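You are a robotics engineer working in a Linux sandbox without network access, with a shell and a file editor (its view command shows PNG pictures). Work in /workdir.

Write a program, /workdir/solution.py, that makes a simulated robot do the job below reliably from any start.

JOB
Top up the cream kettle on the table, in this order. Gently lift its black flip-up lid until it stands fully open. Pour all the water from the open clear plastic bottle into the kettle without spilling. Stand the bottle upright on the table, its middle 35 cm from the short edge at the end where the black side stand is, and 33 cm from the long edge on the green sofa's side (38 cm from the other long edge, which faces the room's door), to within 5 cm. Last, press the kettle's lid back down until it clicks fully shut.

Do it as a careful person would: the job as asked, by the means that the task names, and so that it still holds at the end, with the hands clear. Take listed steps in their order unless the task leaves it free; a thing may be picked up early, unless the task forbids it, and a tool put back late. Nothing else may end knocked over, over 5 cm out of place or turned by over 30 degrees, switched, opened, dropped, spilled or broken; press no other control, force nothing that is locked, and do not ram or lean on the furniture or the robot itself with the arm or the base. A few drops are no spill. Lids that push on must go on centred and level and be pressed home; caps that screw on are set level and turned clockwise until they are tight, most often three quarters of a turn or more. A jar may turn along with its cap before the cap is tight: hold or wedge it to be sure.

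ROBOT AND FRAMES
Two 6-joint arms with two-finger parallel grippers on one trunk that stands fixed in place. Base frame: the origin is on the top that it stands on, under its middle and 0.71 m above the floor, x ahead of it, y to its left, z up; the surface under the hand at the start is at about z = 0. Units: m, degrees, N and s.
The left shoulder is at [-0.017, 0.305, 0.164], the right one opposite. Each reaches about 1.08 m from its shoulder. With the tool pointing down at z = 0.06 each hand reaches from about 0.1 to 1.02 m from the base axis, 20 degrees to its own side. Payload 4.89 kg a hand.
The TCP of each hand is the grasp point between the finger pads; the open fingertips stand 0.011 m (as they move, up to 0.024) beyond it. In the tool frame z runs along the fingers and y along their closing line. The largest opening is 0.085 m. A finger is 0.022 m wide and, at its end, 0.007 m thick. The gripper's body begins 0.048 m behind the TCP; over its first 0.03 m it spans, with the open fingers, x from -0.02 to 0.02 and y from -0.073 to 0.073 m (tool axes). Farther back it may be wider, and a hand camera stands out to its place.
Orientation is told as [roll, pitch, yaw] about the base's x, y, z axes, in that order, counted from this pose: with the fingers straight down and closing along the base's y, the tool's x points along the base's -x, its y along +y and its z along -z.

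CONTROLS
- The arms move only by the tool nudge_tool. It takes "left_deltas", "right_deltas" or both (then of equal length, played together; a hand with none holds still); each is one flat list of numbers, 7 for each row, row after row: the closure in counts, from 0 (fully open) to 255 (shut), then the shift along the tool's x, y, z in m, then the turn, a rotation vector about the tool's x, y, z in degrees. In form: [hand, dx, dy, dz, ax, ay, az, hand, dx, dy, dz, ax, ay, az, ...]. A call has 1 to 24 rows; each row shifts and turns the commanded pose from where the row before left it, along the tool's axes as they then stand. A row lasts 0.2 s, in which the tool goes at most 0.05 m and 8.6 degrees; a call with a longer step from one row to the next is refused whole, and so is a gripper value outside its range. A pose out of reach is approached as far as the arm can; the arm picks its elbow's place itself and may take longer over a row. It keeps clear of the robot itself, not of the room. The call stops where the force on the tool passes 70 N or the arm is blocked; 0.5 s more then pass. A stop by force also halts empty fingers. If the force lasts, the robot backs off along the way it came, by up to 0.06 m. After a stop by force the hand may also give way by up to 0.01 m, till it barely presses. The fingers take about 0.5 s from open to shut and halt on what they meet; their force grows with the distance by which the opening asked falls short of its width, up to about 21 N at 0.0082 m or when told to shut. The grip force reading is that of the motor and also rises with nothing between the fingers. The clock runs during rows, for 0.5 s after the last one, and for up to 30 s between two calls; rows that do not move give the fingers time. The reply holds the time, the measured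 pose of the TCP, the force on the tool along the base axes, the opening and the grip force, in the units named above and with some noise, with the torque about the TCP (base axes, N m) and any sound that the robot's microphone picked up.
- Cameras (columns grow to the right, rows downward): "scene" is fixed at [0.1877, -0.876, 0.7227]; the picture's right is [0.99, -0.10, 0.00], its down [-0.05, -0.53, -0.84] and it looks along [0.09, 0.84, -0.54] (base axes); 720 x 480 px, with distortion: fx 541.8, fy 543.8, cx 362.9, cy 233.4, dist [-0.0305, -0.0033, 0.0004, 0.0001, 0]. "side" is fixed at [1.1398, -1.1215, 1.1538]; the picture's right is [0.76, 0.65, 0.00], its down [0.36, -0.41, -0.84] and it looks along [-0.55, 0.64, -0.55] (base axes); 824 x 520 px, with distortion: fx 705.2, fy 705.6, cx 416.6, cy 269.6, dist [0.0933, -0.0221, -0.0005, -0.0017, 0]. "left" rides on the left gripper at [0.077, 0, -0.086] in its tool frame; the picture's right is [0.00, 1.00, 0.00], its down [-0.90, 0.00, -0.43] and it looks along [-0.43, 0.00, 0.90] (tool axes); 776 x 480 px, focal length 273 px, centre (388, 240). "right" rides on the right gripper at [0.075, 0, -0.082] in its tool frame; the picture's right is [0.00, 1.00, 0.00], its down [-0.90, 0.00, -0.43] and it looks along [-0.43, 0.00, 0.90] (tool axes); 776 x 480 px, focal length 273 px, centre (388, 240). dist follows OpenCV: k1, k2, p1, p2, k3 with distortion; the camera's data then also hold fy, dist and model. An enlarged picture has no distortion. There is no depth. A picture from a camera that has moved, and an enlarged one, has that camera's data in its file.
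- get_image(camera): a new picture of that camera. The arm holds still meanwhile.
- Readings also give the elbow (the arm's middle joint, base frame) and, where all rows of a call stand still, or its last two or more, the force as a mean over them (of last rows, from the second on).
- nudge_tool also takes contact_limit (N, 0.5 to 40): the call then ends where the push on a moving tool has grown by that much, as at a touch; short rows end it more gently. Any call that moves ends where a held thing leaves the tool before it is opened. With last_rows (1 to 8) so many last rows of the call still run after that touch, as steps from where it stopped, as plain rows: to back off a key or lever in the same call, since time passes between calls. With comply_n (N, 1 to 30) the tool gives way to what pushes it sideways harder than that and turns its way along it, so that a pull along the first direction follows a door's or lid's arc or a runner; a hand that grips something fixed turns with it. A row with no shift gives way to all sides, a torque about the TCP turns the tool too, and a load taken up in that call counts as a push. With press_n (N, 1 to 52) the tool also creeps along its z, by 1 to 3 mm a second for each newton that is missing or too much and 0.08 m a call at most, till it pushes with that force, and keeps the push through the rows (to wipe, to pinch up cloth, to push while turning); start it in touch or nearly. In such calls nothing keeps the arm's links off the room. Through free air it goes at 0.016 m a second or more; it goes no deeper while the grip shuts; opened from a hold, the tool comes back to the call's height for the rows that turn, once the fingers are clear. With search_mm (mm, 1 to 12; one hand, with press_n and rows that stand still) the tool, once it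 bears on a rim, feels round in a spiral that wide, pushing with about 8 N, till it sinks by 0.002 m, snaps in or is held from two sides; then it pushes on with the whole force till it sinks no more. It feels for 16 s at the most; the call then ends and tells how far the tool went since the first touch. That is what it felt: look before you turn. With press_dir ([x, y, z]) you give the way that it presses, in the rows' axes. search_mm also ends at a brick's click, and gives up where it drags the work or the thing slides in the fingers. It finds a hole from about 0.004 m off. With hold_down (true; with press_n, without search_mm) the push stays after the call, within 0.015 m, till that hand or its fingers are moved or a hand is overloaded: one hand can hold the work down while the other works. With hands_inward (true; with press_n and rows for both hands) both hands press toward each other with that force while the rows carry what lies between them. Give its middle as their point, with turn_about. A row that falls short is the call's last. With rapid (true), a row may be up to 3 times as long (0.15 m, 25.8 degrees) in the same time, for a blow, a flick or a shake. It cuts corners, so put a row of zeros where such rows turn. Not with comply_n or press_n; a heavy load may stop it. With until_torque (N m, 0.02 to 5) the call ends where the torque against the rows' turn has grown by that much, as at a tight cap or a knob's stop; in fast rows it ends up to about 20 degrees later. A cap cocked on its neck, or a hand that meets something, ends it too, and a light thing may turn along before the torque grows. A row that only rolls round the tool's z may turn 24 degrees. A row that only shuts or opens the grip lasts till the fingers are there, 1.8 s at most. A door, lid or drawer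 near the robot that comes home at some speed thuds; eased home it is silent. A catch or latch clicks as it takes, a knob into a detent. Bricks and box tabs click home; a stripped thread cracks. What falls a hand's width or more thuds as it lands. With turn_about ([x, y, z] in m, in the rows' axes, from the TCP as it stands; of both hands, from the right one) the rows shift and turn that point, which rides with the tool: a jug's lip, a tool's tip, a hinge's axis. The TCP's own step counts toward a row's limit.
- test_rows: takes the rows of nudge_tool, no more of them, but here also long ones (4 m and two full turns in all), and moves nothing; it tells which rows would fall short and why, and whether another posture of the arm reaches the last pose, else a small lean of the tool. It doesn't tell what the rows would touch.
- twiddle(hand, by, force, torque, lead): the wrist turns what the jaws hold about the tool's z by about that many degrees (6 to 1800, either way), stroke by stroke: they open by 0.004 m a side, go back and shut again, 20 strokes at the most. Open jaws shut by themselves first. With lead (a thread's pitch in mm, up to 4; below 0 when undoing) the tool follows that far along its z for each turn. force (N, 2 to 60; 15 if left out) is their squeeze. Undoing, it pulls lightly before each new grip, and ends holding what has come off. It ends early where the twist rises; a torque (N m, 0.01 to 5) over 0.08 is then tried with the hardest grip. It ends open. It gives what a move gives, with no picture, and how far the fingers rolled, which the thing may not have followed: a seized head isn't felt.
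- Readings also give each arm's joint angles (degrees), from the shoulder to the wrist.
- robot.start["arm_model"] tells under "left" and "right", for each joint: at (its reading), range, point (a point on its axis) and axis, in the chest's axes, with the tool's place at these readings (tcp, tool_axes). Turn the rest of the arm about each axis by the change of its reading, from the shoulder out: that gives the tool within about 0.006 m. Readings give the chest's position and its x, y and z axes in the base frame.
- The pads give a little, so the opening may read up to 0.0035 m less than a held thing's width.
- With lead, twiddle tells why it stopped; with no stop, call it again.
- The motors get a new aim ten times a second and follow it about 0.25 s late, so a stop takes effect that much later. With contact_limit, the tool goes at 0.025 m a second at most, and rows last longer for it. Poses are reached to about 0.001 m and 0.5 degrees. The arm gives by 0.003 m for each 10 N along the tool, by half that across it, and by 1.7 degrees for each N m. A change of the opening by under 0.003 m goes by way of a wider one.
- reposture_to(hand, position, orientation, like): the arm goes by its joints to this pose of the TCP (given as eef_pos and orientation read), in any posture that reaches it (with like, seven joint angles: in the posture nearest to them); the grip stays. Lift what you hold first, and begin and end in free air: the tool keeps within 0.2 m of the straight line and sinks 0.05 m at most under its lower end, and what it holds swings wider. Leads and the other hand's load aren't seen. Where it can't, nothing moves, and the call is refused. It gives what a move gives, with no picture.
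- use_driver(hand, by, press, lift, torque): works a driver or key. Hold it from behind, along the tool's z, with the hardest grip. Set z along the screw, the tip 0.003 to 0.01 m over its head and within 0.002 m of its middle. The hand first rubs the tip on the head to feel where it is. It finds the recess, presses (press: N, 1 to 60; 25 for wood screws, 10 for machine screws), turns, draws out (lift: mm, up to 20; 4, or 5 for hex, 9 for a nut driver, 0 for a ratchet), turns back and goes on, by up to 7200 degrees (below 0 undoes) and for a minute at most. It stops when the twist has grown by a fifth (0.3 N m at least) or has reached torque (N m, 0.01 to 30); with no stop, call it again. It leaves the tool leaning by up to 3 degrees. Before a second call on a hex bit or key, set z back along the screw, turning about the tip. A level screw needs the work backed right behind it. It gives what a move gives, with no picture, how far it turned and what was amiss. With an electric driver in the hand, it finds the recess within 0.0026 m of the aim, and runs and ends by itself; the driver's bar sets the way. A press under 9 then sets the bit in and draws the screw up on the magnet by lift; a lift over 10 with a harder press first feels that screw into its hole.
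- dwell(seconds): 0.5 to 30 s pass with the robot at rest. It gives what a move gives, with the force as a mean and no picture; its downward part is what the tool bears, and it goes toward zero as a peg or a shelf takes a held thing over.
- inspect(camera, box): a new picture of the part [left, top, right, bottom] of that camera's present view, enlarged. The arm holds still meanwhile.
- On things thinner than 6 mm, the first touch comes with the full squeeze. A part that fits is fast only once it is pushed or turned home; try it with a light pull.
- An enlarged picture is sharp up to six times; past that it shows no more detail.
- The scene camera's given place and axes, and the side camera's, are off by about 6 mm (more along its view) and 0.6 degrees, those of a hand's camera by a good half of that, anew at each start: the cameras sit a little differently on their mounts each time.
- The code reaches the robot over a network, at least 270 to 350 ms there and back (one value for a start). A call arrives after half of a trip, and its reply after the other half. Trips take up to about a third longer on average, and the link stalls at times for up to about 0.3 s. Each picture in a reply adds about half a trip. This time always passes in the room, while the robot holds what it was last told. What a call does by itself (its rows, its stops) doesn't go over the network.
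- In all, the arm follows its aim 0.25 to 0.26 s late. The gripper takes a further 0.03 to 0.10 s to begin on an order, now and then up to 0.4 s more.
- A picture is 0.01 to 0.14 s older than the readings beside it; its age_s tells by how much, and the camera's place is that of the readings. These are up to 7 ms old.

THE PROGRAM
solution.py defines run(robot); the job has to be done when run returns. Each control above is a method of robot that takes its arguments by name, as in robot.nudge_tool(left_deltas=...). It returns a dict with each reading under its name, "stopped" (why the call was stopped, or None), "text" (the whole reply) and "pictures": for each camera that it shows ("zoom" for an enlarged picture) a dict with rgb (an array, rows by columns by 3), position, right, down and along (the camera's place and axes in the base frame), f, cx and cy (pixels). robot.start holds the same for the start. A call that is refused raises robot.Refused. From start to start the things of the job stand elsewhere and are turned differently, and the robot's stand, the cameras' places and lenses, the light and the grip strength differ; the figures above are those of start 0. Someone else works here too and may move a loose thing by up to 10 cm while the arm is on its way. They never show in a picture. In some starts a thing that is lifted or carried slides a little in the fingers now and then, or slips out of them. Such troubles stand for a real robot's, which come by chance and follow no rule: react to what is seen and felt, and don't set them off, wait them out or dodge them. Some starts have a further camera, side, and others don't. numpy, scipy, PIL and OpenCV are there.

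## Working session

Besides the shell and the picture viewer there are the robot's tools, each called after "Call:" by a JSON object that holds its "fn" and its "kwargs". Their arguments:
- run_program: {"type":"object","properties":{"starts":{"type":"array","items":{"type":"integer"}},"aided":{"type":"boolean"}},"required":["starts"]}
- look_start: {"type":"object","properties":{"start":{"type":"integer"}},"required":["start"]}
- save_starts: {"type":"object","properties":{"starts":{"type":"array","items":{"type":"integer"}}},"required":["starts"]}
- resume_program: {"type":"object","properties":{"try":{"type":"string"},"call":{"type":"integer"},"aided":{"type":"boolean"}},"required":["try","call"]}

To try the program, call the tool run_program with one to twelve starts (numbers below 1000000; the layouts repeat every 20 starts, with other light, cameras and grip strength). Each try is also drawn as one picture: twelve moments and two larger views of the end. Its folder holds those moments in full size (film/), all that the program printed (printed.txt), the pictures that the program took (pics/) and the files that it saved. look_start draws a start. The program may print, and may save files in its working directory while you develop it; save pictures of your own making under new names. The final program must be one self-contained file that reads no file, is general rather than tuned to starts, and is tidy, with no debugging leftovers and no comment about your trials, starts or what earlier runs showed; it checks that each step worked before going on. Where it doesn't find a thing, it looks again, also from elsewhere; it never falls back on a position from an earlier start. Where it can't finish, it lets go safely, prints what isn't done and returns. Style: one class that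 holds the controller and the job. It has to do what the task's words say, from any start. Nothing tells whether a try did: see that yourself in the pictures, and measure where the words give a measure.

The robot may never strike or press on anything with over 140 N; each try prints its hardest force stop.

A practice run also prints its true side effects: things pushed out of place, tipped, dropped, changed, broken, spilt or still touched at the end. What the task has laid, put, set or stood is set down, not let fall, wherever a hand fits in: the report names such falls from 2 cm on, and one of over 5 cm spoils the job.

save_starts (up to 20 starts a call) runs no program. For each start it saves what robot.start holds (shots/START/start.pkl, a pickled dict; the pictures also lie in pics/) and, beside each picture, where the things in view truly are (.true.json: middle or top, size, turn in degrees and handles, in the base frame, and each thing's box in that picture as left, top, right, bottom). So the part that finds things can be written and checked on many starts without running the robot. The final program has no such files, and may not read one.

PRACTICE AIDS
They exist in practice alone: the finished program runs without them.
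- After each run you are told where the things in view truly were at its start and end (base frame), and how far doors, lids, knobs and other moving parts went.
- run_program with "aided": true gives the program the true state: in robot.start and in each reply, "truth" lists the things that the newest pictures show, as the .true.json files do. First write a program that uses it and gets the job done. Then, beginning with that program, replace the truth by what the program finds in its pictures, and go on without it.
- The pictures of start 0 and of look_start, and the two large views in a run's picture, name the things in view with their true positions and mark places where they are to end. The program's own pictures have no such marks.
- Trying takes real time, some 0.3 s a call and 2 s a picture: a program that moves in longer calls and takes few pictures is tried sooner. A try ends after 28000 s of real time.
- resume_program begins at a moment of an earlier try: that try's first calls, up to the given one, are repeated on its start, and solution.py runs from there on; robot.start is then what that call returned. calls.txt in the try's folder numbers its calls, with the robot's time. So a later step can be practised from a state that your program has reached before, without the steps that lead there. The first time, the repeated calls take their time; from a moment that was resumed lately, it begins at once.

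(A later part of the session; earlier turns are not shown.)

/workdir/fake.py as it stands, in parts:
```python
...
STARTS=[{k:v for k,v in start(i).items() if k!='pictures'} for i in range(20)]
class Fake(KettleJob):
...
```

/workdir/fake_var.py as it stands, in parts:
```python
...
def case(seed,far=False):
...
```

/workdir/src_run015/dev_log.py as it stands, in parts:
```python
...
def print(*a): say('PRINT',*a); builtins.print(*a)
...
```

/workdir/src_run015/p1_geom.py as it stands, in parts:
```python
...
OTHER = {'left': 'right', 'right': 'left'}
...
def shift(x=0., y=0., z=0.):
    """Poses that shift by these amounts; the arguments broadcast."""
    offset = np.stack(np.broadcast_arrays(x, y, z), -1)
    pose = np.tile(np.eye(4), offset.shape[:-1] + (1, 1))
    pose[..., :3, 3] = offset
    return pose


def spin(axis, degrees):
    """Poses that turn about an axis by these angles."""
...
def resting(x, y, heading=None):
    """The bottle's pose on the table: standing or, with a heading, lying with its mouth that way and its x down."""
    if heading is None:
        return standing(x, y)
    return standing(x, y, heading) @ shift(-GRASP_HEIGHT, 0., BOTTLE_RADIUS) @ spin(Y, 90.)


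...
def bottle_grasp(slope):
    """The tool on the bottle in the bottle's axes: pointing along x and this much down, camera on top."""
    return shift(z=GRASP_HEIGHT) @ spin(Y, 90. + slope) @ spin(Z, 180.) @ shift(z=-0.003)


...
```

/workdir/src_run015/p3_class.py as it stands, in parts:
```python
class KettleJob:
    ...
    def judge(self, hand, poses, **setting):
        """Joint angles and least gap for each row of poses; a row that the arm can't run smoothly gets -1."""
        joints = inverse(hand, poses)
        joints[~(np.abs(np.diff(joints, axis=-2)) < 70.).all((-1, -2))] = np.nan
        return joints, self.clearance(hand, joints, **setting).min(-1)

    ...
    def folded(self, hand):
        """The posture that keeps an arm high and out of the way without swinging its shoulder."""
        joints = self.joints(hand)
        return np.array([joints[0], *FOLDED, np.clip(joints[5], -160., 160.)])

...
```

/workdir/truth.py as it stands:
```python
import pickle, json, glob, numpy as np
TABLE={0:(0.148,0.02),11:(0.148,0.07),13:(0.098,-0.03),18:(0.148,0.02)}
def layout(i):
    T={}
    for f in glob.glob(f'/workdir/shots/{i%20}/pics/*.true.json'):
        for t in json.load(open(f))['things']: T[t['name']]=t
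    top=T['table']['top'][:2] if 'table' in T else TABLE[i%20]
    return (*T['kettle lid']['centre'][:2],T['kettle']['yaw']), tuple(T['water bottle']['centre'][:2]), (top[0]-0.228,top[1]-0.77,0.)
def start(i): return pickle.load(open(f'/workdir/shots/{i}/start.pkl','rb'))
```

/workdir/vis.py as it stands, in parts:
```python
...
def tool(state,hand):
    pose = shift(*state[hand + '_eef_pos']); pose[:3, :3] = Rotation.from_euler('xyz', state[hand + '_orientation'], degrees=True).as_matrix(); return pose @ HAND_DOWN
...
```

```bash
cd /workdir; cat src/p4_look.py src/p5_job.py
```

```text
    # ---- Looking

    def view(self, camera, screened=True):
        """A new picture, ready for matching: a hand's camera at its true place, and what the arms hide left out."""
        picture = self.robot.get_image(camera=camera)['pictures'][camera]
        view = prepared(picture, 0.5 if camera in OTHER else 3.)
        if camera in OTHER:
            if self.mount[camera] is None and self.width(camera) > FULL_OPENING - 0.001:
                self.mount[camera] = mount_error(view, self.pose(camera))
            if self.mount[camera] is not None:
                view['position'] += self.mount[camera] @ view['axes']
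        if screened:
            for hand in OTHER:
                centres, radii, _ = arm_balls(hand, self.joints(hand), self.width(hand), self.load[hand])
                hide(view, centres[0], radii)
        return view

    def turn_wrist(self, hand, lean, turn):
        """Points the hand forward by lean and sideways by turn, as far as there is room; the wrist keeps its place."""
        start = self.pose(hand) @ shift(z=-TOOL)
        goal = spin(Z, turn) @ spin(Y, lean) @ HAND_DOWN
        change = Rotation.from_matrix(start[:3, :3].T @ goal[:3, :3]).as_rotvec(degrees=True)
        poses = start @ spin(unit(change), np.linspace(0., np.linalg.norm(change), 16)) @ shift(z=TOOL)
        high = np.cumprod(poses[:, 2, 3] >= min(poses[0, 2, 3], 0.36)).sum()
        self.move(hand, self.free_part(hand, poses[:high], MARGIN))

    def survey(self):
        """Finds the table, the kettle and the bottle: with the hands' cameras, which are more exact, else with all.

        Only the wrists turn for it, as a shoulder could hit what is not yet found.
        """
        latest = [self.view(hand) for hand in OTHER]
        for lean, turn in ((32., 0.), (0., 60.), (-25., 0.), (0., -60.), (15., 0.)):
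            for hand in OTHER:
                self.turn_wrist(hand, lean, turn)
            earlier, latest = latest, [self.view(hand) for hand in OTHER]
            views = earlier + latest
            if self.see_all(views) or self.see_all(views + [self.view(camera) for camera in self.fixed_cameras]):
                return
        raise RuntimeError('the table, the kettle and the bottle were not all found')

    def see_all(self, views):
        """Looks for the table, and all over it for the kettle and the bottle; tells whether all three are there."""
        table, table_score = fit_table(views)
        top = table[:2] + 0.025, table[:2] + TABLE_OUTLINE.max(0) - 0.025
        kettle, kettle_score = fit_kettle(views, top, 0.0015, (*np.mean(top, 0), 0., self.lid))
        bottle, bottle_score = self.sight_bottle(views, top, 0.0015)
        seen = min(table_score - 0.08, kettle_score - 0.03, bottle_score + 0.03) > SEEN
        if seen:
            self.table, self.bottle = table, bottle
            self.note_kettle(kettle)
        return seen

    def note_kettle(self, found):
        """Takes a fit over; a lid that looks nearly open or nearly shut is taken to be at that stop."""
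        self.kettle = found[:3]
        self.lid = LID_OPEN if found[3] > LID_OPEN - 8. else 0. if found[3] < 4. else found[3]

    def sight_kettle(self, hand, reach):
        """The kettle's place, turn and lid angle as a hand's camera sees them round its last place, and their score."""
        region = self.kettle[:2] - reach, self.kettle[:2] + reach
        return fit_kettle([self.view(hand)], region, 0.0008, (*self.kettle, self.lid))

    def see_kettle(self, hand, reach=0.02):
        """Looks for the kettle round its last place; tells whether it is there."""
        found, score = self.sight_kettle(hand, reach)
        if score > SEEN:
            self.note_kettle(found)
        return score > SEEN

    def watch_kettle(self, hand):
        """Makes sure that the kettle is not seen to have moved; tells whether it is seen in its place.

        A glimpse does for that, if nothing round about looks more like it.
        """
        found, score = self.sight_kettle(hand, 0.12)
        stays = np.linalg.norm(found[:2] - self.kettle[:2]) < 0.012 and found[3] > 0.7 * LID_OPEN
        require(stays or score < SEEN, 'the kettle or its lid has been moved')
        return stays and score > 0.6 * SEEN

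    def sight_bottle(self, views, region, slack):
        """The bottle's place in a region and its score. Once handled it may lie on its side: then with a heading."""
        found = fit_bottle(views, region, slack)
        if self.taken_from is not None and found[1] < 1.3 * SEEN:
            found = max(found, fit_fallen(views, region, slack), key=lambda fit: fit[1])
        return found

    def see_bottle(self, hand, reach=0.02):
        """Looks for the bottle round its last place; tells whether it is there."""
        region = self.bottle[:2] - reach, self.bottle[:2] + reach
        place, score = self.sight_bottle([self.view(hand)], region, 0.0008)
        if score > SEEN:
            self.bottle = place
        return score > SEEN

    def see_load(self, hand):
        """Looks how the bottle sits in the fingers; tells whether it still does."""
        view = self.view(hand, screened=False)
        view['screen'][GRIPPER_ROW:] = 0.
        load, score = fit_load(view, self.pose(hand), self.load[hand])
        held = self.has_bottle(hand) and score > 0.6 * SEEN
        if held:
            self.load[hand] = load
        return held

    def search(self, see, target, reach):
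        """Looks for a thing round a point: from where the hands are, then from other sides, then all over the table."""
        hands = sorted(OTHER, key=lambda hand: np.linalg.norm(self.pose(hand)[:3, 3] - target))
        if any(see(hand, reach) for hand in hands):
            return
        for hand in 2 * hands:
            self.fold(OTHER[hand])
            if self.travel(hand, self.viewpoints(hand, target, self.joints(OTHER[hand]))) and see(hand, reach):
                return
        for hand in hands:
            self.fold(hand)
        self.survey()

    def find_kettle(self):
        self.search(self.see_kettle, (*self.kettle[:2], RIM_HEIGHT), 0.13)

    def find_bottle(self):
        self.search(self.see_bottle, (*self.bottle[:2], BOTTLE_HEIGHT / 2), 0.2)

    # ---- The lid

    def has_knob(self, hand):
        return abs(self.width(hand) - KNOB_WIDTH) < 0.0025

    def take_knob(self):
        """Pinches the lid's knob, with a new look at each stage of the approach; gives the way that it took."""
        for hand, hold, run_up in self.plan_lid()[:3]:
            self.fold(OTHER[hand])
            if self.travel(hand, inverse(hand, self.knob_pose(hold, self.lid) @ shift(z=-run_up))):
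                break
        else:
            raise RuntimeError('neither hand has a free way to the lid')
        for back, opening, leeway in ((0.035, FULL_OPENING, 0.02), (0., 0.05, 0.008)):
            expected = self.knob_pose(hold, self.lid)
            require(self.see_kettle(hand) and near(self.knob_pose(hold, self.lid), expected, leeway),
                    'the knob is not where it was')
            self.opening[hand] = opening
            self.move(hand, self.knob_pose(hold, self.lid) @ shift(z=-back), step=0.012)
        self.settle(hand)
        self.grip(hand, KNOB_WIDTH - 0.0035)
        require(self.has_knob(hand), 'the fingers missed the knob')
        return hand, hold, run_up

    def swing_lid(self, hand, hold, angles):
        """Leads the pinched knob through these angles, giving way to what pushes across its arc."""
        give, reached = np.zeros(3), self.lid
        for angle in angles:
            path = self.knob_pose(hold, np.linspace(reached, angle, 8)[1:])
            stopped = self.glide(hand, shift(*give) @ path, step=0.004, turn=3., touching=True)
            require(not stopped and self.has_knob(hand), 'the knob left the fingers')
            reached, self.lid = angle, float(np.clip(angle, 0., LID_OPEN))
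            force = np.array(self.state[hand + '_force'])
            require(np.linalg.norm(force) < 25., 'the lid does not follow')
            along = unit((self.knob_pose(hold, angle + 1.) - path[-1])[:3, 3])
            give = np.clip(give + 0.0002 * (force - (force @ along) * along), -0.006, 0.006)

    def open_lid(self):
        """Lifts the lid by its knob up to its stop, and sees that it stays there."""
        hand, hold, _ = self.take_knob()
        angles = 8., 22., 36., 50., 64., 76., LID_OPEN + 2.
        self.swing_lid(hand, hold, [angle for angle in angles if angle > self.lid])
        self.back_off(hand, 0.07)
        require(self.see_kettle(hand) and self.lid == LID_OPEN, 'the lid does not stand open')
        self.opened = True

    def shut_lid(self):
        """Leads the lid down by its knob, presses it home with the fingertips, and sees that it stays shut."""
        hand, hold, run_up = self.take_knob()
        self.clicked = False
        angles = 68., 54., 40., 26., 12., 4., -1.
        self.swing_lid(hand, hold, [angle for angle in angles if angle < self.lid])
        self.grip(hand, 0.05)
        pinch = self.knob_pose(hold, 0.)
        self.move(hand, shift(z=0.03) @ pinch, step=0.012)
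        self.grip(hand, 0.)
        touched = self.glide(hand, shift(z=0.008) @ pinch, step=0.001, contact_limit=8.)
        home = touched and self.pose(hand)[2, 3] - pinch[2, 3] < 0.018
        self.move(hand, shift(z=run_up) @ pinch, step=0.015)
        self.grip(hand, FULL_OPENING)
        require((self.clicked or home) and self.see_kettle(hand) and self.lid == 0., 'the lid did not click shut')
        self.shut = True

    # ---- The bottle

    def has_bottle(self, hand):
        return abs(self.width(hand) - GRIPPED_WIDTH) < 0.008

    def take_bottle(self, hand, slope):
        """Comes down before the bottle, grips it and lifts it, with a new look at each stage of the approach."""
        self.fold(OTHER[hand])
        for _, turn in self.plan_stand(hand, self.bottle, bottle_grasp(slope))[:4]:
            grasp = spin(Z, turn) @ bottle_grasp(slope)
            above = shift(z=np.linspace(0., 0.16, 9)) @ resting(*self.bottle) @ grasp @ shift(z=-0.12)
            if self.travel(hand, inverse(hand, self.free_part(hand, above, 0.6 * MARGIN)[-1])):
                break
        else:
            raise RuntimeError(f'the {hand} hand has no free way to the bottle')
        for back, step in ((0.12, 0.02), (0.06, 0.012), (0., 0.012)):
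            expected = resting(*self.bottle) @ grasp
            require(self.see_bottle(hand) and near(resting(*self.bottle) @ grasp, expected, 0.012),
                    'the bottle is not where it was')
            self.move(hand, resting(*self.bottle) @ grasp @ shift(z=-back), step=step)
        self.settle(hand)
        self.tare = self.borne(hand)
        self.grip(hand, 2 * BOTTLE_RADIUS + 0.008)
        self.grip(hand, 0.)
        require(self.has_bottle(hand), 'the fingers missed the bottle')
        self.spilt |= len(self.bottle) > 2 and not self.poured
        self.load[hand], self.taken_from, self.bottle = np.linalg.inv(bottle_grasp(slope)), self.bottle[:2], None
        self.move(hand, shift(z=CARRY_HEIGHT) @ self.aim[hand], step=0.008)
        require(self.see_load(hand), 'the bottle did not come up with the hand')

    def fetch_bottle(self, choose):
        """Takes the bottle with the hand and slope that choose gives for its place; gives that hand.

        If there is none, the bottle is first moved to a spare place for which there is one.
        """
        if not choose(self.bottle):
            places = [spot for spot in self.spare_places() if choose(spot) and self.choose_grasp([self.bottle, spot])]
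            require(places, 'neither hand can take the bottle where it has to go')
            hand, slope = self.choose_grasp([self.bottle, places[0]])
            self.take_bottle(hand, slope)
            self.stand_bottle(hand, places)
        way = choose(self.bottle)
        require(way, 'neither hand can take the bottle')
        hand, slope = way
        self.take_bottle(hand, slope)
        return hand

    def hold_upright(self, hand):
        """Turns the held bottle upright over a free place, unless it is upright already."""
        if self.held_pose(hand)[2, 2] < 0.9:
            poses = [shift(z=0.09) @ standing(*place, turn) @ self.grasp(hand)
                     for place in [self.taken_from, *self.spare_places()[:8]]
                     for _, turn in self.plan_stand(hand, place, self.grasp(hand))[:1]]
            require(poses and self.travel(hand, inverse(hand, np.array(poses))),
                    'there is no free way to turn the bottle upright')

    def lead(self, hand, poses, **pace):
        """Leads the held bottle through these poses, allowing for how it sits in the fingers now."""
        require(self.see_load(hand), 'the bottle has slipped')
        tool = poses @ self.grasp(hand)
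        _, gap = self.judge(hand, tool, load=self.load[hand], opening=2 * BOTTLE_RADIUS)
        require(gap > 0., 'the bottle has slid so that its way is no longer free')
        self.move(hand, tool, **pace)

    def carry(self, hand, poses, watcher=None):
        """Carries the upright bottle through these poses, with looks at it and, by a watching hand, at the kettle."""
        for leg in np.array_split(poses, len(poses) // 22 + 1):
            if watcher:
                self.watch_kettle(watcher)
            self.lead(hand, leg, step=0.022, turn=5.)

    def stand_bottle(self, hand, places):
        """Carries the held bottle to the first of these places that it has a way to, sets it down and sees it stand."""
        self.hold_upright(hand)
        for pose in (standing(*place, turn) for place in places
                     for _, turn in self.plan_stand(hand, place, self.grasp(hand))[:3]):
            path = self.plan_carry(hand, pose)
            if path is not None:
                break
        else:
            raise RuntimeError('there is no free way to set the bottle down')
        self.carry(hand, path)
        self.lead(hand, shift(z=[CARRY_HEIGHT, 0.014]) @ pose, step=0.006, turn=3.)
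        self.release(hand)
        require(self.see_bottle(hand) and len(self.bottle) == 2, 'the bottle is not seen to stand where it was put')

    def release(self, hand):
        """Lowers what is in the fingers till it meets the table, eases them off it and draws them away."""
        if self.width(hand) > MOUTH_RADIUS:
            down = shift(z=np.linspace(0., -self.held_pose(hand)[2, 3] - 0.02, 20)) @ self.pose(hand)
            lowest = self.free_part(hand, down, 0., load=self.load[hand])[-1]
            require(self.glide(hand, lowest, step=0.0012, contact_limit=2.5), 'the bottle did not meet the table')
        self.bottle, self.load[hand] = self.held_pose(hand)[:2, 3], None
        self.grip(hand, 2 * BOTTLE_RADIUS + 0.006)
        self.back_off(hand, 0.12)

    def tip_out(self, hand, poses):
        """Tips the bottle through a pour's poses, waits till it gets no lighter, and tips it back in any case."""
        tilt = 0
        try:
            for further in (30, DRY_TILT, 75, 85, 95, 105, LAST_TILT):
                if tilt == DRY_TILT:
                    self.watch_kettle(OTHER[hand])
                turn = 3. if tilt < DRY_TILT else 1.2
                self.lead(hand, poses[tilt:further + 1], step=0.005 * turn, turn=turn)
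                tilt = further
                if tilt > DRY_TILT:
                    weight = self.weight(hand)
            for _ in range(4):
                before, weight = weight, self.weight(hand)
                if weight > before - 0.15:
                    break
            self.see_load(hand)
        finally:
            self.move(hand, poses[tilt::-1] @ self.grasp(hand), step=0.02, turn=4.)

    def pour(self, hand):
        """Carries the held bottle to the kettle and empties it there, while the other hand's camera watches."""
        watcher = OTHER[hand]
        self.hold_upright(hand)
        for _, poses in self.plan_pour(hand, self.grasp(hand))[:4]:
            path = self.plan_carry(hand, poses[0])
            if path is not None:
                break
        else:
            self.cannot_pour = hand
            raise RuntimeError(f'the {hand} hand has no free way to pour')
        postures = inverse(hand, np.concatenate([path[::6], poses[::15], poses[-1:]]) @ self.grasp(hand))
        self.travel(watcher, self.viewpoints(watcher, (*self.kettle[:2], RIM_HEIGHT), postures))
        self.carry(hand, path, watcher)
        require(self.watch_kettle(watcher) or self.watch_kettle(hand), 'the kettle is not seen beside the bottle')
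        require(self.grasp(hand)[2, 3] < GRASP_HEIGHT + 0.03, 'the bottle has slid too far down to pour')
        self.full_weight = max(self.full_weight, self.weight(hand))
        self.tip_out(hand, poses)
        require(self.weight(hand) < max(self.full_weight - 0.4, 0.5), 'the bottle has not become lighter')
        self.poured = True
        self.fold(watcher)

    def empty_bottle(self):
        """Takes the bottle, pours it out and stands it down, at its goal if the same hand can reach that."""
        costs = {(hand, slope): ways[0][0] for hand, slope in product(OTHER, GRASP_SLOPES)
                 if (ways := self.plan_pour(hand, bottle_grasp(slope)))}
        costs = {(hand, slope): cost for (hand, slope), cost in costs.items() if hand != self.cannot_pour} or costs
        goal = self.goals()[0]
        hand = self.fetch_bottle(lambda at: self.choose_grasp([at, goal], costs) or self.choose_grasp([at], costs))
        self.pour(hand)
        self.stand_bottle(hand, [*self.goals(), *self.spare_places(), self.taken_from])

    def place_bottle(self):
        """Takes the empty bottle from where it is to its goal."""
        goals = [goal for goal in self.goals() if self.choose_grasp([goal])]
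        require(goals, 'neither hand can reach the place for the bottle')
        hand = self.fetch_bottle(lambda at: self.choose_grasp([at, goals[0]]))
        self.stand_bottle(hand, goals)

    # ---- The job

    def clear_hands(self):
        """Takes both arms out of the way and has a last look at the bottle."""
        for hand in OTHER:
            self.fold(hand)
        self.find_bottle()
        for hand in OTHER:
            self.fold(hand)
        self.cleared = True

    def let_go(self):
        """Sets down the bottle if a hand still holds it, and takes the fingers off whatever they are at."""
        for hand in OTHER:
            if self.load[hand] is not None and self.see_load(hand):
                self.fold(OTHER[hand])
                goals = self.goals() if self.poured else []
                self.stand_bottle(hand, [*goals, self.taken_from, *self.spare_places()])
            elif self.load[hand] is not None:
                self.release(hand)
            elif self.opening[hand] < FULL_OPENING or self.clearance(hand, [self.joints(hand)])[0] < 2 * MARGIN:
                self.back_off(hand, 0.08)

    def recover(self):
        """After a setback: lets go, finds the things anew, and makes room for the arms."""
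        self.let_go()
        if self.table is not None:
            self.find_kettle()
            self.find_bottle()
            for hand in OTHER:
                self.free_shoulder(hand)

    def steps_left(self):
        """The steps that are not done, in their order, as words and method."""
        placed = (self.poured and self.bottle is not None
                  and near(resting(*self.bottle), standing(*self.goals()[0]), 0.035))
        steps = [(self.table is not None, 'find the things', self.survey),
                 (self.poured or (self.opened and self.lid == LID_OPEN), 'open the lid', self.open_lid),
                 (self.poured, 'pour the water', self.empty_bottle),
                 (placed, 'stand the bottle at its place', self.place_bottle),
                 (self.shut, 'press the lid shut', self.shut_lid),
                 (self.shut and placed and self.cleared, 'take the hands away', self.clear_hands)]
        return [(words, method) for done, words, method in steps if not done]

    def attempt(self, action):
        """Runs an action; tells whether it went through without a setback."""
        try:
            action()
        except (RuntimeError, self.robot.Refused) as trouble:
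            print(f'Setback: {trouble}.')
            self.setbacks, self.cleared = self.setbacks + 1, False
            return False
        return True

    def run(self):
        """Does the first step that is left, again and again; after a setback it first recovers."""
        calm = True
        for _ in range(30):
            if self.setbacks > 8 or (calm and not self.steps_left()):
                break
            calm = self.attempt(self.steps_left()[0][1] if calm else self.recover)
        if self.steps_left():
            self.attempt(self.let_go)
        undone = [words for words, _ in self.steps_left()]
        if self.spilt:
            undone.append('pour without spilling, as the bottle fell over with water in it')
        if undone:
            print('Not done: ' + '; '.join(undone) + '.')
        else:
            print('Done: the water is in the kettle, the bottle stands at its place and the lid is shut.')


def run(robot):
    KettleJob(robot).run()
```

```bash
cd /workdir; cat fake_drop.py fake.py; cat src/dev_fault.py src/dev_plan.py src/dev_log.py
```

```text
# the empty bottle leaves the fingers somewhere on its way to the goal
from fake_var import *
class Drop(Fake):
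    dropped=None
    def carry(s,hand,poses,watcher=None):
        if s.poured and s.dropped is None:
            r=s.r; n=max(int(len(poses)*r.uniform(.1,.9)),2); super().carry(hand,poses[:n]); P=s.held_pose(hand); ob=s.obstacles()
            for _ in range(200):
                h=r.uniform(0,360); c=P[:2,3]+.1*np.array([np.cos(np.radians(h)),np.sin(np.radians(h))])+r.normal(size=2)*.05; h+=r.normal()*25
                pts=apply(resting(*c,h),np.linspace(0.02,.2,10)[:,None]*Z); loc=c-s.table[:2]
                g=min([cylinder_distance(pts,*cy).min() for nm in('kettle','mast') for cy in ob[nm][:9]]+[np.linalg.norm(pts[:,:2]-(.06,y),axis=1).min()-.075 for y in(-.42,.42)])
                if g>.025 and .05<loc[0]<.68 and loc[1]>.05: break
            s.dropped=np.array([*c,h%360]); s.back=s.load[hand]; s.load[hand]=None; s.bottle=s.B=s.dropped; s.opening[hand]=0.; s.info.append('/')
            require(False,'slipped')
        super().carry(hand,poses,watcher)
if __name__=='__main__':
  for seed in eval(sys.argv[1]):
    st,K,B,T=case(seed); st=STARTS[seed%20]; j=Drop(st,K,B,T); j.r=np.random.default_rng(seed); t=time.time(); f=io.StringIO()
    with contextlib.redirect_stdout(f):
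        try: j.run()
        except ValueError as e: print('CRASH',e)
    L=[l for l in f.getvalue().splitlines() if 'slipped' not in l]
    print(seed,f'L{seed%20}',K,j.dropped,''.join(j.info),'rows',j.rows,'gap',round(j.worst*1e3),f'{time.time()-t:.0f}s',L[-1][:40] if not L[-1].startswith('Done') else 'ok',len(L)-1,sorted(set(L[:-1])) or '',flush=True)
# kinematic stand-in for the robot with perfect perception: tests planning on random layouts
import sys,time,types,io,contextlib,numpy as np
from truth import *
exec(''.join(open(f'/workdir/src/{n}.py').read() for n in('p1_geom','p2_vision','p3_class','p4_look','p5_job')))
np.set_printoptions(precision=3,suppress=True,linewidth=200)
STARTS=[{k:v for k,v in start(i).items() if k!='pictures'} for i in range(20)]
class Fake(KettleJob):
    def __init__(s,st,K,B,T):
        super().__init__(types.SimpleNamespace(start={**st,'pictures':{}},Refused=KeyError)); s.K,s.B,s.Tb=np.array(K),np.array(B),np.array(T); s.rows=0; s.trouble=[]; s.takes=0; s.worst=1; s.info=[]
    def nudge(s,hand,rows,**o):
        P=s.pose(hand); poses=[]; stopped=None
        for r in rows:
            D=shift(*r[:3]); D[:3,:3]=Rotation.from_rotvec(r[3:],degrees=True).as_matrix(); P=P@D; poses.append(P)
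            if 'contact_limit' in o and (s.load[hand] is not None and (P@s.load[hand])[2,3]<0 or s.load[hand] is None and P[2,3]<.2505): stopped='touch'; break
        lo,hi=JOINT_LOW.copy(),JOINT_HIGH.copy(); JOINT_LOW[:]-=3; JOINT_HIGH[:]+=3
        Q=inverse(hand,np.array(poses)); JOINT_LOW[:],JOINT_HIGH[:]=lo,hi
        if np.isnan(Q).any(): s.trouble.append('IK'); raise ValueError('ik')
        s.rows+=len(rows); st=s.state=dict(s.state); st[hand+'_eef_pos']=P[:3,3]; st[hand+'_orientation']=Rotation.from_matrix((P@HAND_DOWN)[:3,:3]).as_euler('xyz',degrees=True)
        st[hand+'_joint angles']=np.insert(Q[-1],2,0); st[hand+'_force']=np.zeros(3); st['stopped']=stopped
        w=s.opening[hand]; st[hand+'_width']=.024 if 0<w<.03 else .059 if w==0 and P[2,3]<.2 or s.load[hand] is not None else w
        if s.table is not None and s.opening[hand] in(FULL_OPENING,0.) and 'contact_limit' not in o:
            g=s.clearance(hand,Q,load=s.load[hand],touch=('lid','kettle','bottle') if s.load[hand] is None else (),opening=st[hand+'_width'],shoulder=-.02).min(); s.worst=min(s.worst,g)
        return bool(stopped)
    def borne(s,h): return 0.
    def weight(s,h): return 1.2 if not s.full_weight else 0.1
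    def survey(s):
        for h in OTHER: s.turn_wrist(h,32.,0.)
        s.table,s.kettle,s.bottle=s.Tb,s.K,s.B
    def see_kettle(s,h,reach=0): return True
    def watch_kettle(s,h): return True
    def see_bottle(s,h,reach=0): return True
    def see_load(s,h): return True
    def take_bottle(s,h,sl): s.takes+=1; s.info.append(h[0]); return super().take_bottle(h,sl)
    def viewpoints(s,*a):
        v=super().viewpoints(*a)
        if not len(v): s.info.append('noview')
        return v
def random_layout(seed):
    rng=np.random.default_rng(seed)
    while True:
        T=np.array([rng.choice([-.08,-.08,-.13]),rng.choice(np.arange(-.85,-.54,.05)),0.])
        K=np.array([*(T[:2]+[rng.uniform(.2,.55),rng.uniform(.5,1.12)]),rng.uniform(-180,180)]); B=T[:2]+[rng.uniform(.36,.68),rng.uniform(.22,.72)]
        st=STARTS[rng.integers(20)]; j=Fake(st,K,B,T); j.table,j.kettle,j.bottle=T,K,B
        if seed>=100 and (not -.22<K[1]<.3 or min(np.linalg.norm(K[:2]-(.06,y)) for y in(-.42,.42))<.245): continue
        if np.linalg.norm(K[:2]-B)<.22 or np.linalg.norm(K[:2]-j.goals()[0])<.2 or np.linalg.norm(B-j.goals()[0])<.08: continue
        ob=j.obstacles(); ok=True
        for h in OTHER:
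            c,r,p=arm_balls(h,j.joints(h),.085)
            ok&=min((cylinder_distance(c,*cy)-r).min() for n in('kettle','bottle') for cy in ob[n])>.01
        if ok and np.hypot(K[0]+.02,K[1])>.14: return st,K,B,T
if __name__=='__main__':
    for seed in eval(sys.argv[1]):
        st,K,B,T=random_layout(seed); j=Fake(st,K,B,T); t=time.time(); f=io.StringIO()
        with contextlib.redirect_stdout(f):
            try: j.run()
            except ValueError as e: print('CRASH',e)
        L=f.getvalue().splitlines()
        print(seed,K,B,T[:2],''.join(j.info),'rows',j.rows,'gap',round(j.worst*1e3),f'{time.time()-t:.0f}s',L[-1][:60] if not L[-1].startswith('Done') else 'ok',len(L)-1,sorted(set(L[:-1])) or '',flush=True)

class Faulty(Dev):
    F=(); closure=None
    def fault(s,name):
        if name in s.F: s.F.remove(name); print('FAULT',name,s.state['time_s']); return True
    def off(s,d): a=s.frng.uniform(0,6.28); return d*np.array([np.cos(a),np.sin(a)])
    def survey(s):
        first=s.table is None; super().survey()
        if first:
            i=int(np.argmin(np.linalg.norm(np.array(LAY)-[*s.kettle[:2],*s.bottle],axis=1))); s.F=list(FAULTS.get(i,())); s.frng=np.random.default_rng(i+SALT); print('layout',i,s.F)
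            if s.fault('k1'): s.kettle=s.kettle+[*s.off(.07),20.]
    def empty_bottle(s):
        if s.fault('b1'): s.bottle=s.bottle+s.off(.09)
        if s.fault('k2'): s.kettle=s.kettle+[*s.off(.035),0.]
        super().empty_bottle()
    def shut_lid(s):
        if s.fault('k3'): s.kettle=s.kettle+[*s.off(.08),-15.]
        super().shut_lid()
    def nudge(s,hand,rows,**o):
        if s.closure is None: return super().nudge(hand,rows,**o)
        k,s.closure=s.closure,None; real=s.robot
        class R:
            def nudge_tool(_,**a):
                f=a[hand+'_deltas']
                for i in range(k,min(k+2,len(rows))): f[7*i]=20
                return real.nudge_tool(**a)
        s.robot=R()
        try: return super().nudge(hand,rows,**o)
        finally: s.robot=real
    def carry(s,hand,poses,watcher=None):
        if not s.poured and s.fault('slipfull'): s.closure=3
        if s.poured and s.fault('slipempty'): s.closure=5
        if s.poured and s.fault('topple'):
            n=int(len(poses)*s.frng.uniform(.55,.8)); super().carry(hand,poses[:n]); P=s.pose(hand)@s.load[hand]
            low=shift(z=.015-P[2,3])@P; G=np.linalg.inv(s.load[hand]); s.move(hand,low@G,step=.01)
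            s.move(hand,low@shift(x=.032)@spin(Y,np.linspace(0,28,5))@shift(x=-.032)@G,step=.01,turn=3.); s.closure=0; s.nudge(hand,np.zeros((2,6))); s.grip(hand,FULL_OPENING); s.grip(hand,0.)
            require(False,'dev toppled')
        super().carry(hand,poses,watcher)
    def stand_bottle(s,hand,places):
        if s.poured and s.fault('misplace'): places=[places[0]+[.09,.02]]+list(places)
        super().stand_bottle(hand,places)
def run(robot):
    j=Faulty(robot)
    try: j.run()
    except Exception: traceback.print_exc(file=TR); builtins.print(traceback.format_exc()[-300:])
    say('END',j.state['time_s'],round(time.process_time()),'goal',j.table is not None and j.goals()[0]); pickle.dump(j.log,open('log.pkl','wb'))
SALT=0
FAULTS={1:['k1','topple'],2:['b1','slipempty'],4:['slipfull','k3'],5:['k2','misplace'],9:['b1','topple'],10:['k2','slipempty']}


import pickle, traceback, builtins, time
TR=open('trace.txt','w'); np.set_printoptions(precision=4,suppress=True,linewidth=200)
def say(*a): builtins.print(*a,file=TR,flush=True)
def print(*a): say('PRINT',*a); builtins.print(*a)
def _wrap(name):
    f=globals()[name]
    def g(*a,**k):
        r=f(*a,**k)
        if name=='fit_load': L=r[0]; say('   ',name,(L[:3,3]*1e3).round(1),round(np.degrees(np.arctan2(-L[2,2],L[0,2])),1),round(r[1],2))
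        elif name=='mount_error': say('   ',name,r)
        elif name=='find_route': say('   ',name,None if r is None else len(r))
        else: say('   ',name,r[0],round(r[1],2))
        return r
    globals()[name]=g
for _n in('fit_load','fit_kettle','fit_bottle','fit_fallen','fit_table','mount_error','find_route'): _wrap(_n)
class Dev(KettleJob):
    log=[]; T={}
    def upd(s):
        t=s.state.get('truth') or []
        s.T.update({u['name']:u for u in t})
    def view(s,cam,screened=True):
        s.upd(); real=s.robot; r=real.get_image(camera=cam); s.T.update({u['name']:u for u in r.get('truth') or []}); q=dict(r['pictures'][cam]); q['png']=cv2.imencode('.png',q.pop('rgb'))[1]
        import sys,types; tag=sys._getframe(1).f_code.co_name
        s.log.append(dict(tag=tag,cam=cam,pic=q,T=dict(s.T),state={k:v for k,v in s.state.items() if k not in('pictures','text','truth')},load=dict(s.load),known=(s.table,s.kettle,s.lid,s.bottle),mount=dict(s.mount)))
        say('  pic',len(s.log)-1,cam,tag); s.robot=types.SimpleNamespace(get_image=lambda camera:r)
        try: return super().view(cam,screened)
        finally: s.robot=real
    def nudge(s,hand,rows,**o):
        r=super().nudge(hand,rows,**o); s.upd(); T=s.T; b=T.get('water bottle',{})
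        say(' ',s.state['time_s'],hand[0],len(rows),(s.state['stopped'] or '')[:150],s.state[hand+'_eef_pos'],s.state[hand+'_force'],s.state[hand+'_width'],*(('lid',T.get('kettle lid',{}).get('now'),'k',T.get('kettle',{}).get('centre'),'b',b.get('centre'),b.get('tilt')) if T else()),[l for l in s.state['text'].splitlines() if not l.startswith(('left','right','chest','time_s','stopped','head','hardest'))] or '')
        return r
    def weight(s,h): w=super().weight(h); say('    weight',round(w,2)); return w
    def attempt(s,action):
        def g():
            try: action()
            except RuntimeError: say(''.join(traceback.format_exc().splitlines(True)[-9:])); raise
        say('STEP',action.__name__,s.state['time_s'],round(time.process_time())); return super().attempt(g)
    def choose_grasp(s,*a): r=super().choose_grasp(*a); say('    choose_grasp',a[0],r); return r
def run(robot):
    j=Dev(robot)
    try: j.run()
    except Exception: traceback.print_exc(file=TR); builtins.print(traceback.format_exc()[-300:])
    say('END',j.state['time_s'],round(time.process_time()),'goal',j.table is not None and j.goals()[0]); pickle.dump(j.log,open('log.pkl','wb'))
```

```bash
cd /workdir; cat fake_var.py; python -c "
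from truth import *
s=start(0)
for j in s['arm_model']['right']['joints'] if isinstance(s['arm_model']['right'],dict) and 'joints' in s['arm_model']['right'] else [s['arm_model']['right']]: print(j)
"
```

```text
# the 20 layouts with varied start postures and noisy estimates
from fake import *
import pickle
D=pickle.load(open('starts.pkl','rb'))
def with_tcp(st,hand,p):
    st=dict(st); P=shift(*p)@HAND_DOWN; q=inverse(hand,P[None])[0]
    if np.isnan(q).any(): return None
    st[hand+'_eef_pos']=np.array(p); st[hand+'_orientation']=np.zeros(3); st[hand+'_joint angles']=np.insert(q,2,0); return st
def case(seed,far=False):
    i=seed%20; rng=np.random.default_rng(seed); K,B,T=layout(i); K=np.array(K); B=np.array(B); T=np.array(T); K[:2]-=.003*np.array([np.cos(np.radians(K[2])),np.sin(np.radians(K[2]))])
    while True:
        st=D[i][rng.integers(len(D[i]))][1]; p=np.array(st['right_eef_pos'])+rng.uniform(-1,1,3)*(.08,.16,.03)
        if far: p=np.array([rng.uniform(.26,.47),rng.uniform(-.58,-.42),rng.uniform(.47,.56)])
        st=with_tcp(st,'right',p)
        if st is None or np.linalg.norm(p-st['left_eef_pos'])<.28 or p[0]<.21: continue
        j=Fake(st,K,B,T); j.table,j.kettle,j.bottle=T,K,B; ob=j.obstacles(); c,r,_=arm_balls('right',j.joints('right'),.085)
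        if min((cylinder_distance(c,*cy)-r).min() for n in('kettle','bottle') for cy in ob[n])>-.003 and j.clearance('left',[j.joints('left')])[0]>0: break
    return st,K+rng.normal(size=3)*(.0015,.0015,1.2),B+rng.normal(size=2)*.0015,T+rng.normal(size=3)*(.005,.006,.3)
def go(name,st,K,B,T):
    j=Fake(st,K,B,T); t=time.time(); f=io.StringIO()
    with contextlib.redirect_stdout(f):
        try: j.run()
        except ValueError as e: print('CRASH',e)
    L=f.getvalue().splitlines()
    print(name,'q1',round(st['right_joint angles'][0]),''.join(j.info),'rows',j.rows,'gap',round(j.worst*1e3),f'{time.time()-t:.0f}s',L[-1][:60] if not L[-1].startswith('Done') else 'ok',len(L)-1,sorted(set(L[:-1])) or '',flush=True)
if __name__=='__main__':
    for seed in eval(sys.argv[1]): go(f'{seed} L{seed%20}',*case(seed,len(sys.argv)>2))
{'at': [-25.01, -22.88, 0.0, 85.71, 62.82, 89.96, -25.03], 'range': [[-170.0, 170.0], [-95.0, 112.0], [0.0, 0.0], [2.0, 164.0], [-66.0, 273.0], [-170.0, 170.0], [-175.0, 175.0]], 'point': [[0.06, -0.42, 0.0], [0.1183, -0.2949, 0.0], [0.1183, -0.2949, 0.0], [-0.0868, -0.3438, 0.3916], [0.2292, -0.4912, 0.5706], [0.2829, -0.3761, 0.5706], [0.3736, -0.4183, 0.4706]], 'axis': [[0.0, 0.0, 1.0], [0.4228, 0.9062, 0.0], [0.0, 0.0, 0.0], [0.4228, 0.9062, 0.0], [-0.4228, -0.9062, 0.0], [-0.9062, 0.4228, 0.0], [0.0003, 0.0006, -1.0]], 'slides': [False, False, False, False, False, False, False], 'tcp': [0.3736, -0.4183, 0.3286], 'tool_axes': [[-1.0, -0.0004, -0.0003], [-0.0004, 1.0, 0.0006], [0.0003, 0.0006, -1.0]]}
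```

```bash
cd /workdir; cat > t31.py <<'E'
from fake_var import *
for seed,pl in ((4,(0.216,-0.166,236)),(5,(0.274,-0.435,319)),(40,(0.224,-0.21,224)),(41,(0.211,-0.449,243)),(43,(0.303,-0.391,326))):
    st,K,B,T=case(seed); j=Fake(STARTS[seed%20],K,B,T); j.table,j.kettle,j.bottle=T,K,np.array(pl); j.lid=82
    print(seed,K,pl)
    for hand in OTHER:
      for slope in (-12,0,12,24,36):
        out=[]
        for turn in (-45,-30,-15,0,15,30,45):
            g=spin(Z,turn)@bottle_grasp(slope); tool=resting(*pl)@g
            jo,e=j.judge(hand,(tool@shift(z=[-.12,-.06,0]))[None],touch=('bottle',),other=j.folded(OTHER[hand]))
            out.append('%4d'%(e[0]*1e3))
            if turn==0: q=jo[0,-1]
        print(hand,slope,*out,q)
E
OMP_NUM_THREADS=1 python t31.py
```

```text
4 [ 0.197 -0.02  27.29 ] (0.216, -0.166, 236)
left -12  -18   -9  -36  -43  -52  -36  -48 [ 57.764  26.103 110.014 141.013  79.031 114.235]
left 0  -18   -9   -5  -46  -51  -41  -45 [ 62.327  28.056 103.897 131.953  90.    118.327]
left 12  -18   -9   -6  -39  -32  -32  -46 [ 66.46   31.306  97.216 122.013 100.104 123.036]
left 24 -1000   -9    1  -11  -42  -73  -72 [ 70.039  35.596  90.047 110.964 109.202 128.535]
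left 36 -1000  -22  -16  -39  -92  -90 -1000 [ 73.005  40.745  82.376  98.548 117.178 135.032]
right -12  -18   -9    1    0  -20  -36  -48 [ 35.506  -4.337 143.508 127.91   94.174 -20.082]
right 0  -18   -9    1   13   -1  -19  -26 [ 31.729 -10.98  151.882 140.902  90.    -24.271]
right 12  -18   -9 -1000 -1000 -1000 -1000  -18 [nan nan nan nan nan nan]
right 24 -1000 -1000 -1000 -1000 -1000 -1000 -1000 [nan nan nan nan nan nan]
right 36 -1000 -1000 -1000 -1000 -1000 -1000 -1000 [nan nan nan nan nan nan]
5 [  0.227  -0.124 123.337] (0.274, -0.435, 319)
left -12  -28  -24   -9  -33  -49 -1000 -1000 [  68.761   58.49    51.337  120.48    95.557 -152.758]
left 0  -18   -9    1  -27 -1000 -1000 -1000 [  67.203   64.918   34.947   99.865   90.    -153.797]
left 12 -1000 -1000 -1000 -1000 -1000 -1000 -1000 [nan nan nan nan nan nan]
left 24 -1000 -1000 -1000 -1000 -1000 -1000 -1000 [nan nan nan nan nan nan]
left 36 -1000 -1000 -1000 -1000 -1000 -1000 -1000 [nan nan nan nan nan nan]
right -12  -18 -1000 -1000 -1000 -1000 -1000 -1000 [nan nan nan nan nan nan]
right 0  -18   -9 -1000 -1000 -1000 -1000 -1000 [nan nan nan nan nan nan]
right 12  -18   -9    1 -1000 -1000 -1000 -1000 [nan nan nan nan nan nan]
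right 24  -18   -9    1 -1000    1   -9  -18 [nan nan nan nan nan nan]
right 36  -17   -8    2 -1000    2   -8  -17 [nan nan nan nan nan nan]
40 [  0.17    0.018 -58.471] (0.224, -0.21, 224)
left -12  -18   -9  -26  -41  -53  -64  -65 [ 59.025  31.227 100.433 134.403  78.313 103.306]
left 0 -1000  -16  -37  -57  -59  -46  -63 [ 63.53   32.823  95.7   128.523  90.    107.53 ]
left 12 -1000  -20  -51  -86  -89  -55  -64 [ 67.756  35.556  90.415 121.467 101.134 112.196]
left 24 -1000  -34  -61  -89 -101  -52  -52 [ 71.526  39.233  84.649 113.021 111.533 117.598]
left 36 -1000 -1000  -94 -119 -103  -80  -62 [ 74.729  43.691  78.378 102.818 121.026 124.12 ]
right -12  -18   -9    1   13    1  -45  -32 [ 25.72   -9.913 147.894 126.57   93.739 -17.906]
right 0  -18   -9    1 -1000    1   -9  -18 [nan nan nan nan nan nan]
right 12 -1000 -1000 -1000 -1000 -1000 -1000 -1000 [nan nan nan nan nan nan]
right 24 -1000 -1000 -1000 -1000 -1000 -1000 -1000 [nan nan nan nan nan nan]
right 36 -1000 -1000 -1000 -1000 -1000 -1000 -1000 [nan nan nan nan nan nan]
41 [ 0.251 -0.073 42.113] (0.211, -0.449, 243)
left -12 -1000 -1000  -39  -37  -86 -118 -102 [ 68.903  58.394  50.841 117.315  81.098 132.533]
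left 0 -1000 -1000 -1000  -33  -95 -122 -112 [ 71.404  65.071  34.642  99.713  90.    134.404]
left 12 -1000 -1000 -1000 -1000 -1000 -101 -128 [nan nan nan nan nan nan]
left 24 -1000 -1000 -1000 -1000 -1000 -1000 -118 [nan nan nan nan nan nan]
left 36 -1000 -1000 -1000 -1000 -1000 -1000 -1000 [nan nan nan nan nan nan]
right -12  -18   -9 -1000 -1000 -1000 -1000 -1000 [nan nan nan nan nan nan]
right 0  -18   -9 -1000 -1000 -1000 -1000 -1000 [nan nan nan nan nan nan]
right 12  -18   -9 -1000 -1000 -1000 -1000 -1000 [nan nan nan nan nan nan]
right 24  -18   -9 -1000 -1000 -1000 -1000 -1000 [nan nan nan nan nan nan]
right 36  -17   -8 -1000 -1000 -1000 -1000 -1000 [nan nan nan nan nan nan]
43 [ 0.183 -0.192 68.572] (0.303, -0.391, 326)
left -12  -18  -27  -22    5  -26 -1000 -1000 [  66.062   53.508   61.036  124.756   96.337 -148.505]
left 0  -18   -9    1   13 -1000 -1000 -1000 [  64.213   57.989   48.656  106.645   90.    -149.787]
left 12 -1000   -9    1 -1000 -1000 -1000 -1000 [nan nan nan nan nan nan]
left 24 -1000 -1000 -1000 -1000 -1000 -1000 -1000 [nan nan nan nan nan nan]
left 36 -1000 -1000 -1000 -1000 -1000 -1000 -1000 [nan nan nan nan nan nan]
right -12  -18   -9 -1000 -1000 -1000 -1000 -1000 [nan nan nan nan nan nan]
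right 0  -18   -9 -1000 -1000 -1000 -1000 -1000 [nan nan nan nan nan nan]
right 12  -18 -1000 -1000 -1000 -1000 -1000 -1000 [nan nan nan nan nan nan]
right 24 -1000 -1000 -1000 -1000 -1000 -1000 -1000 [nan nan nan nan nan nan]
right 36 -1000 -1000 -1000 -1000 -1000 -1000 -1000 [nan nan nan nan nan nan]
```

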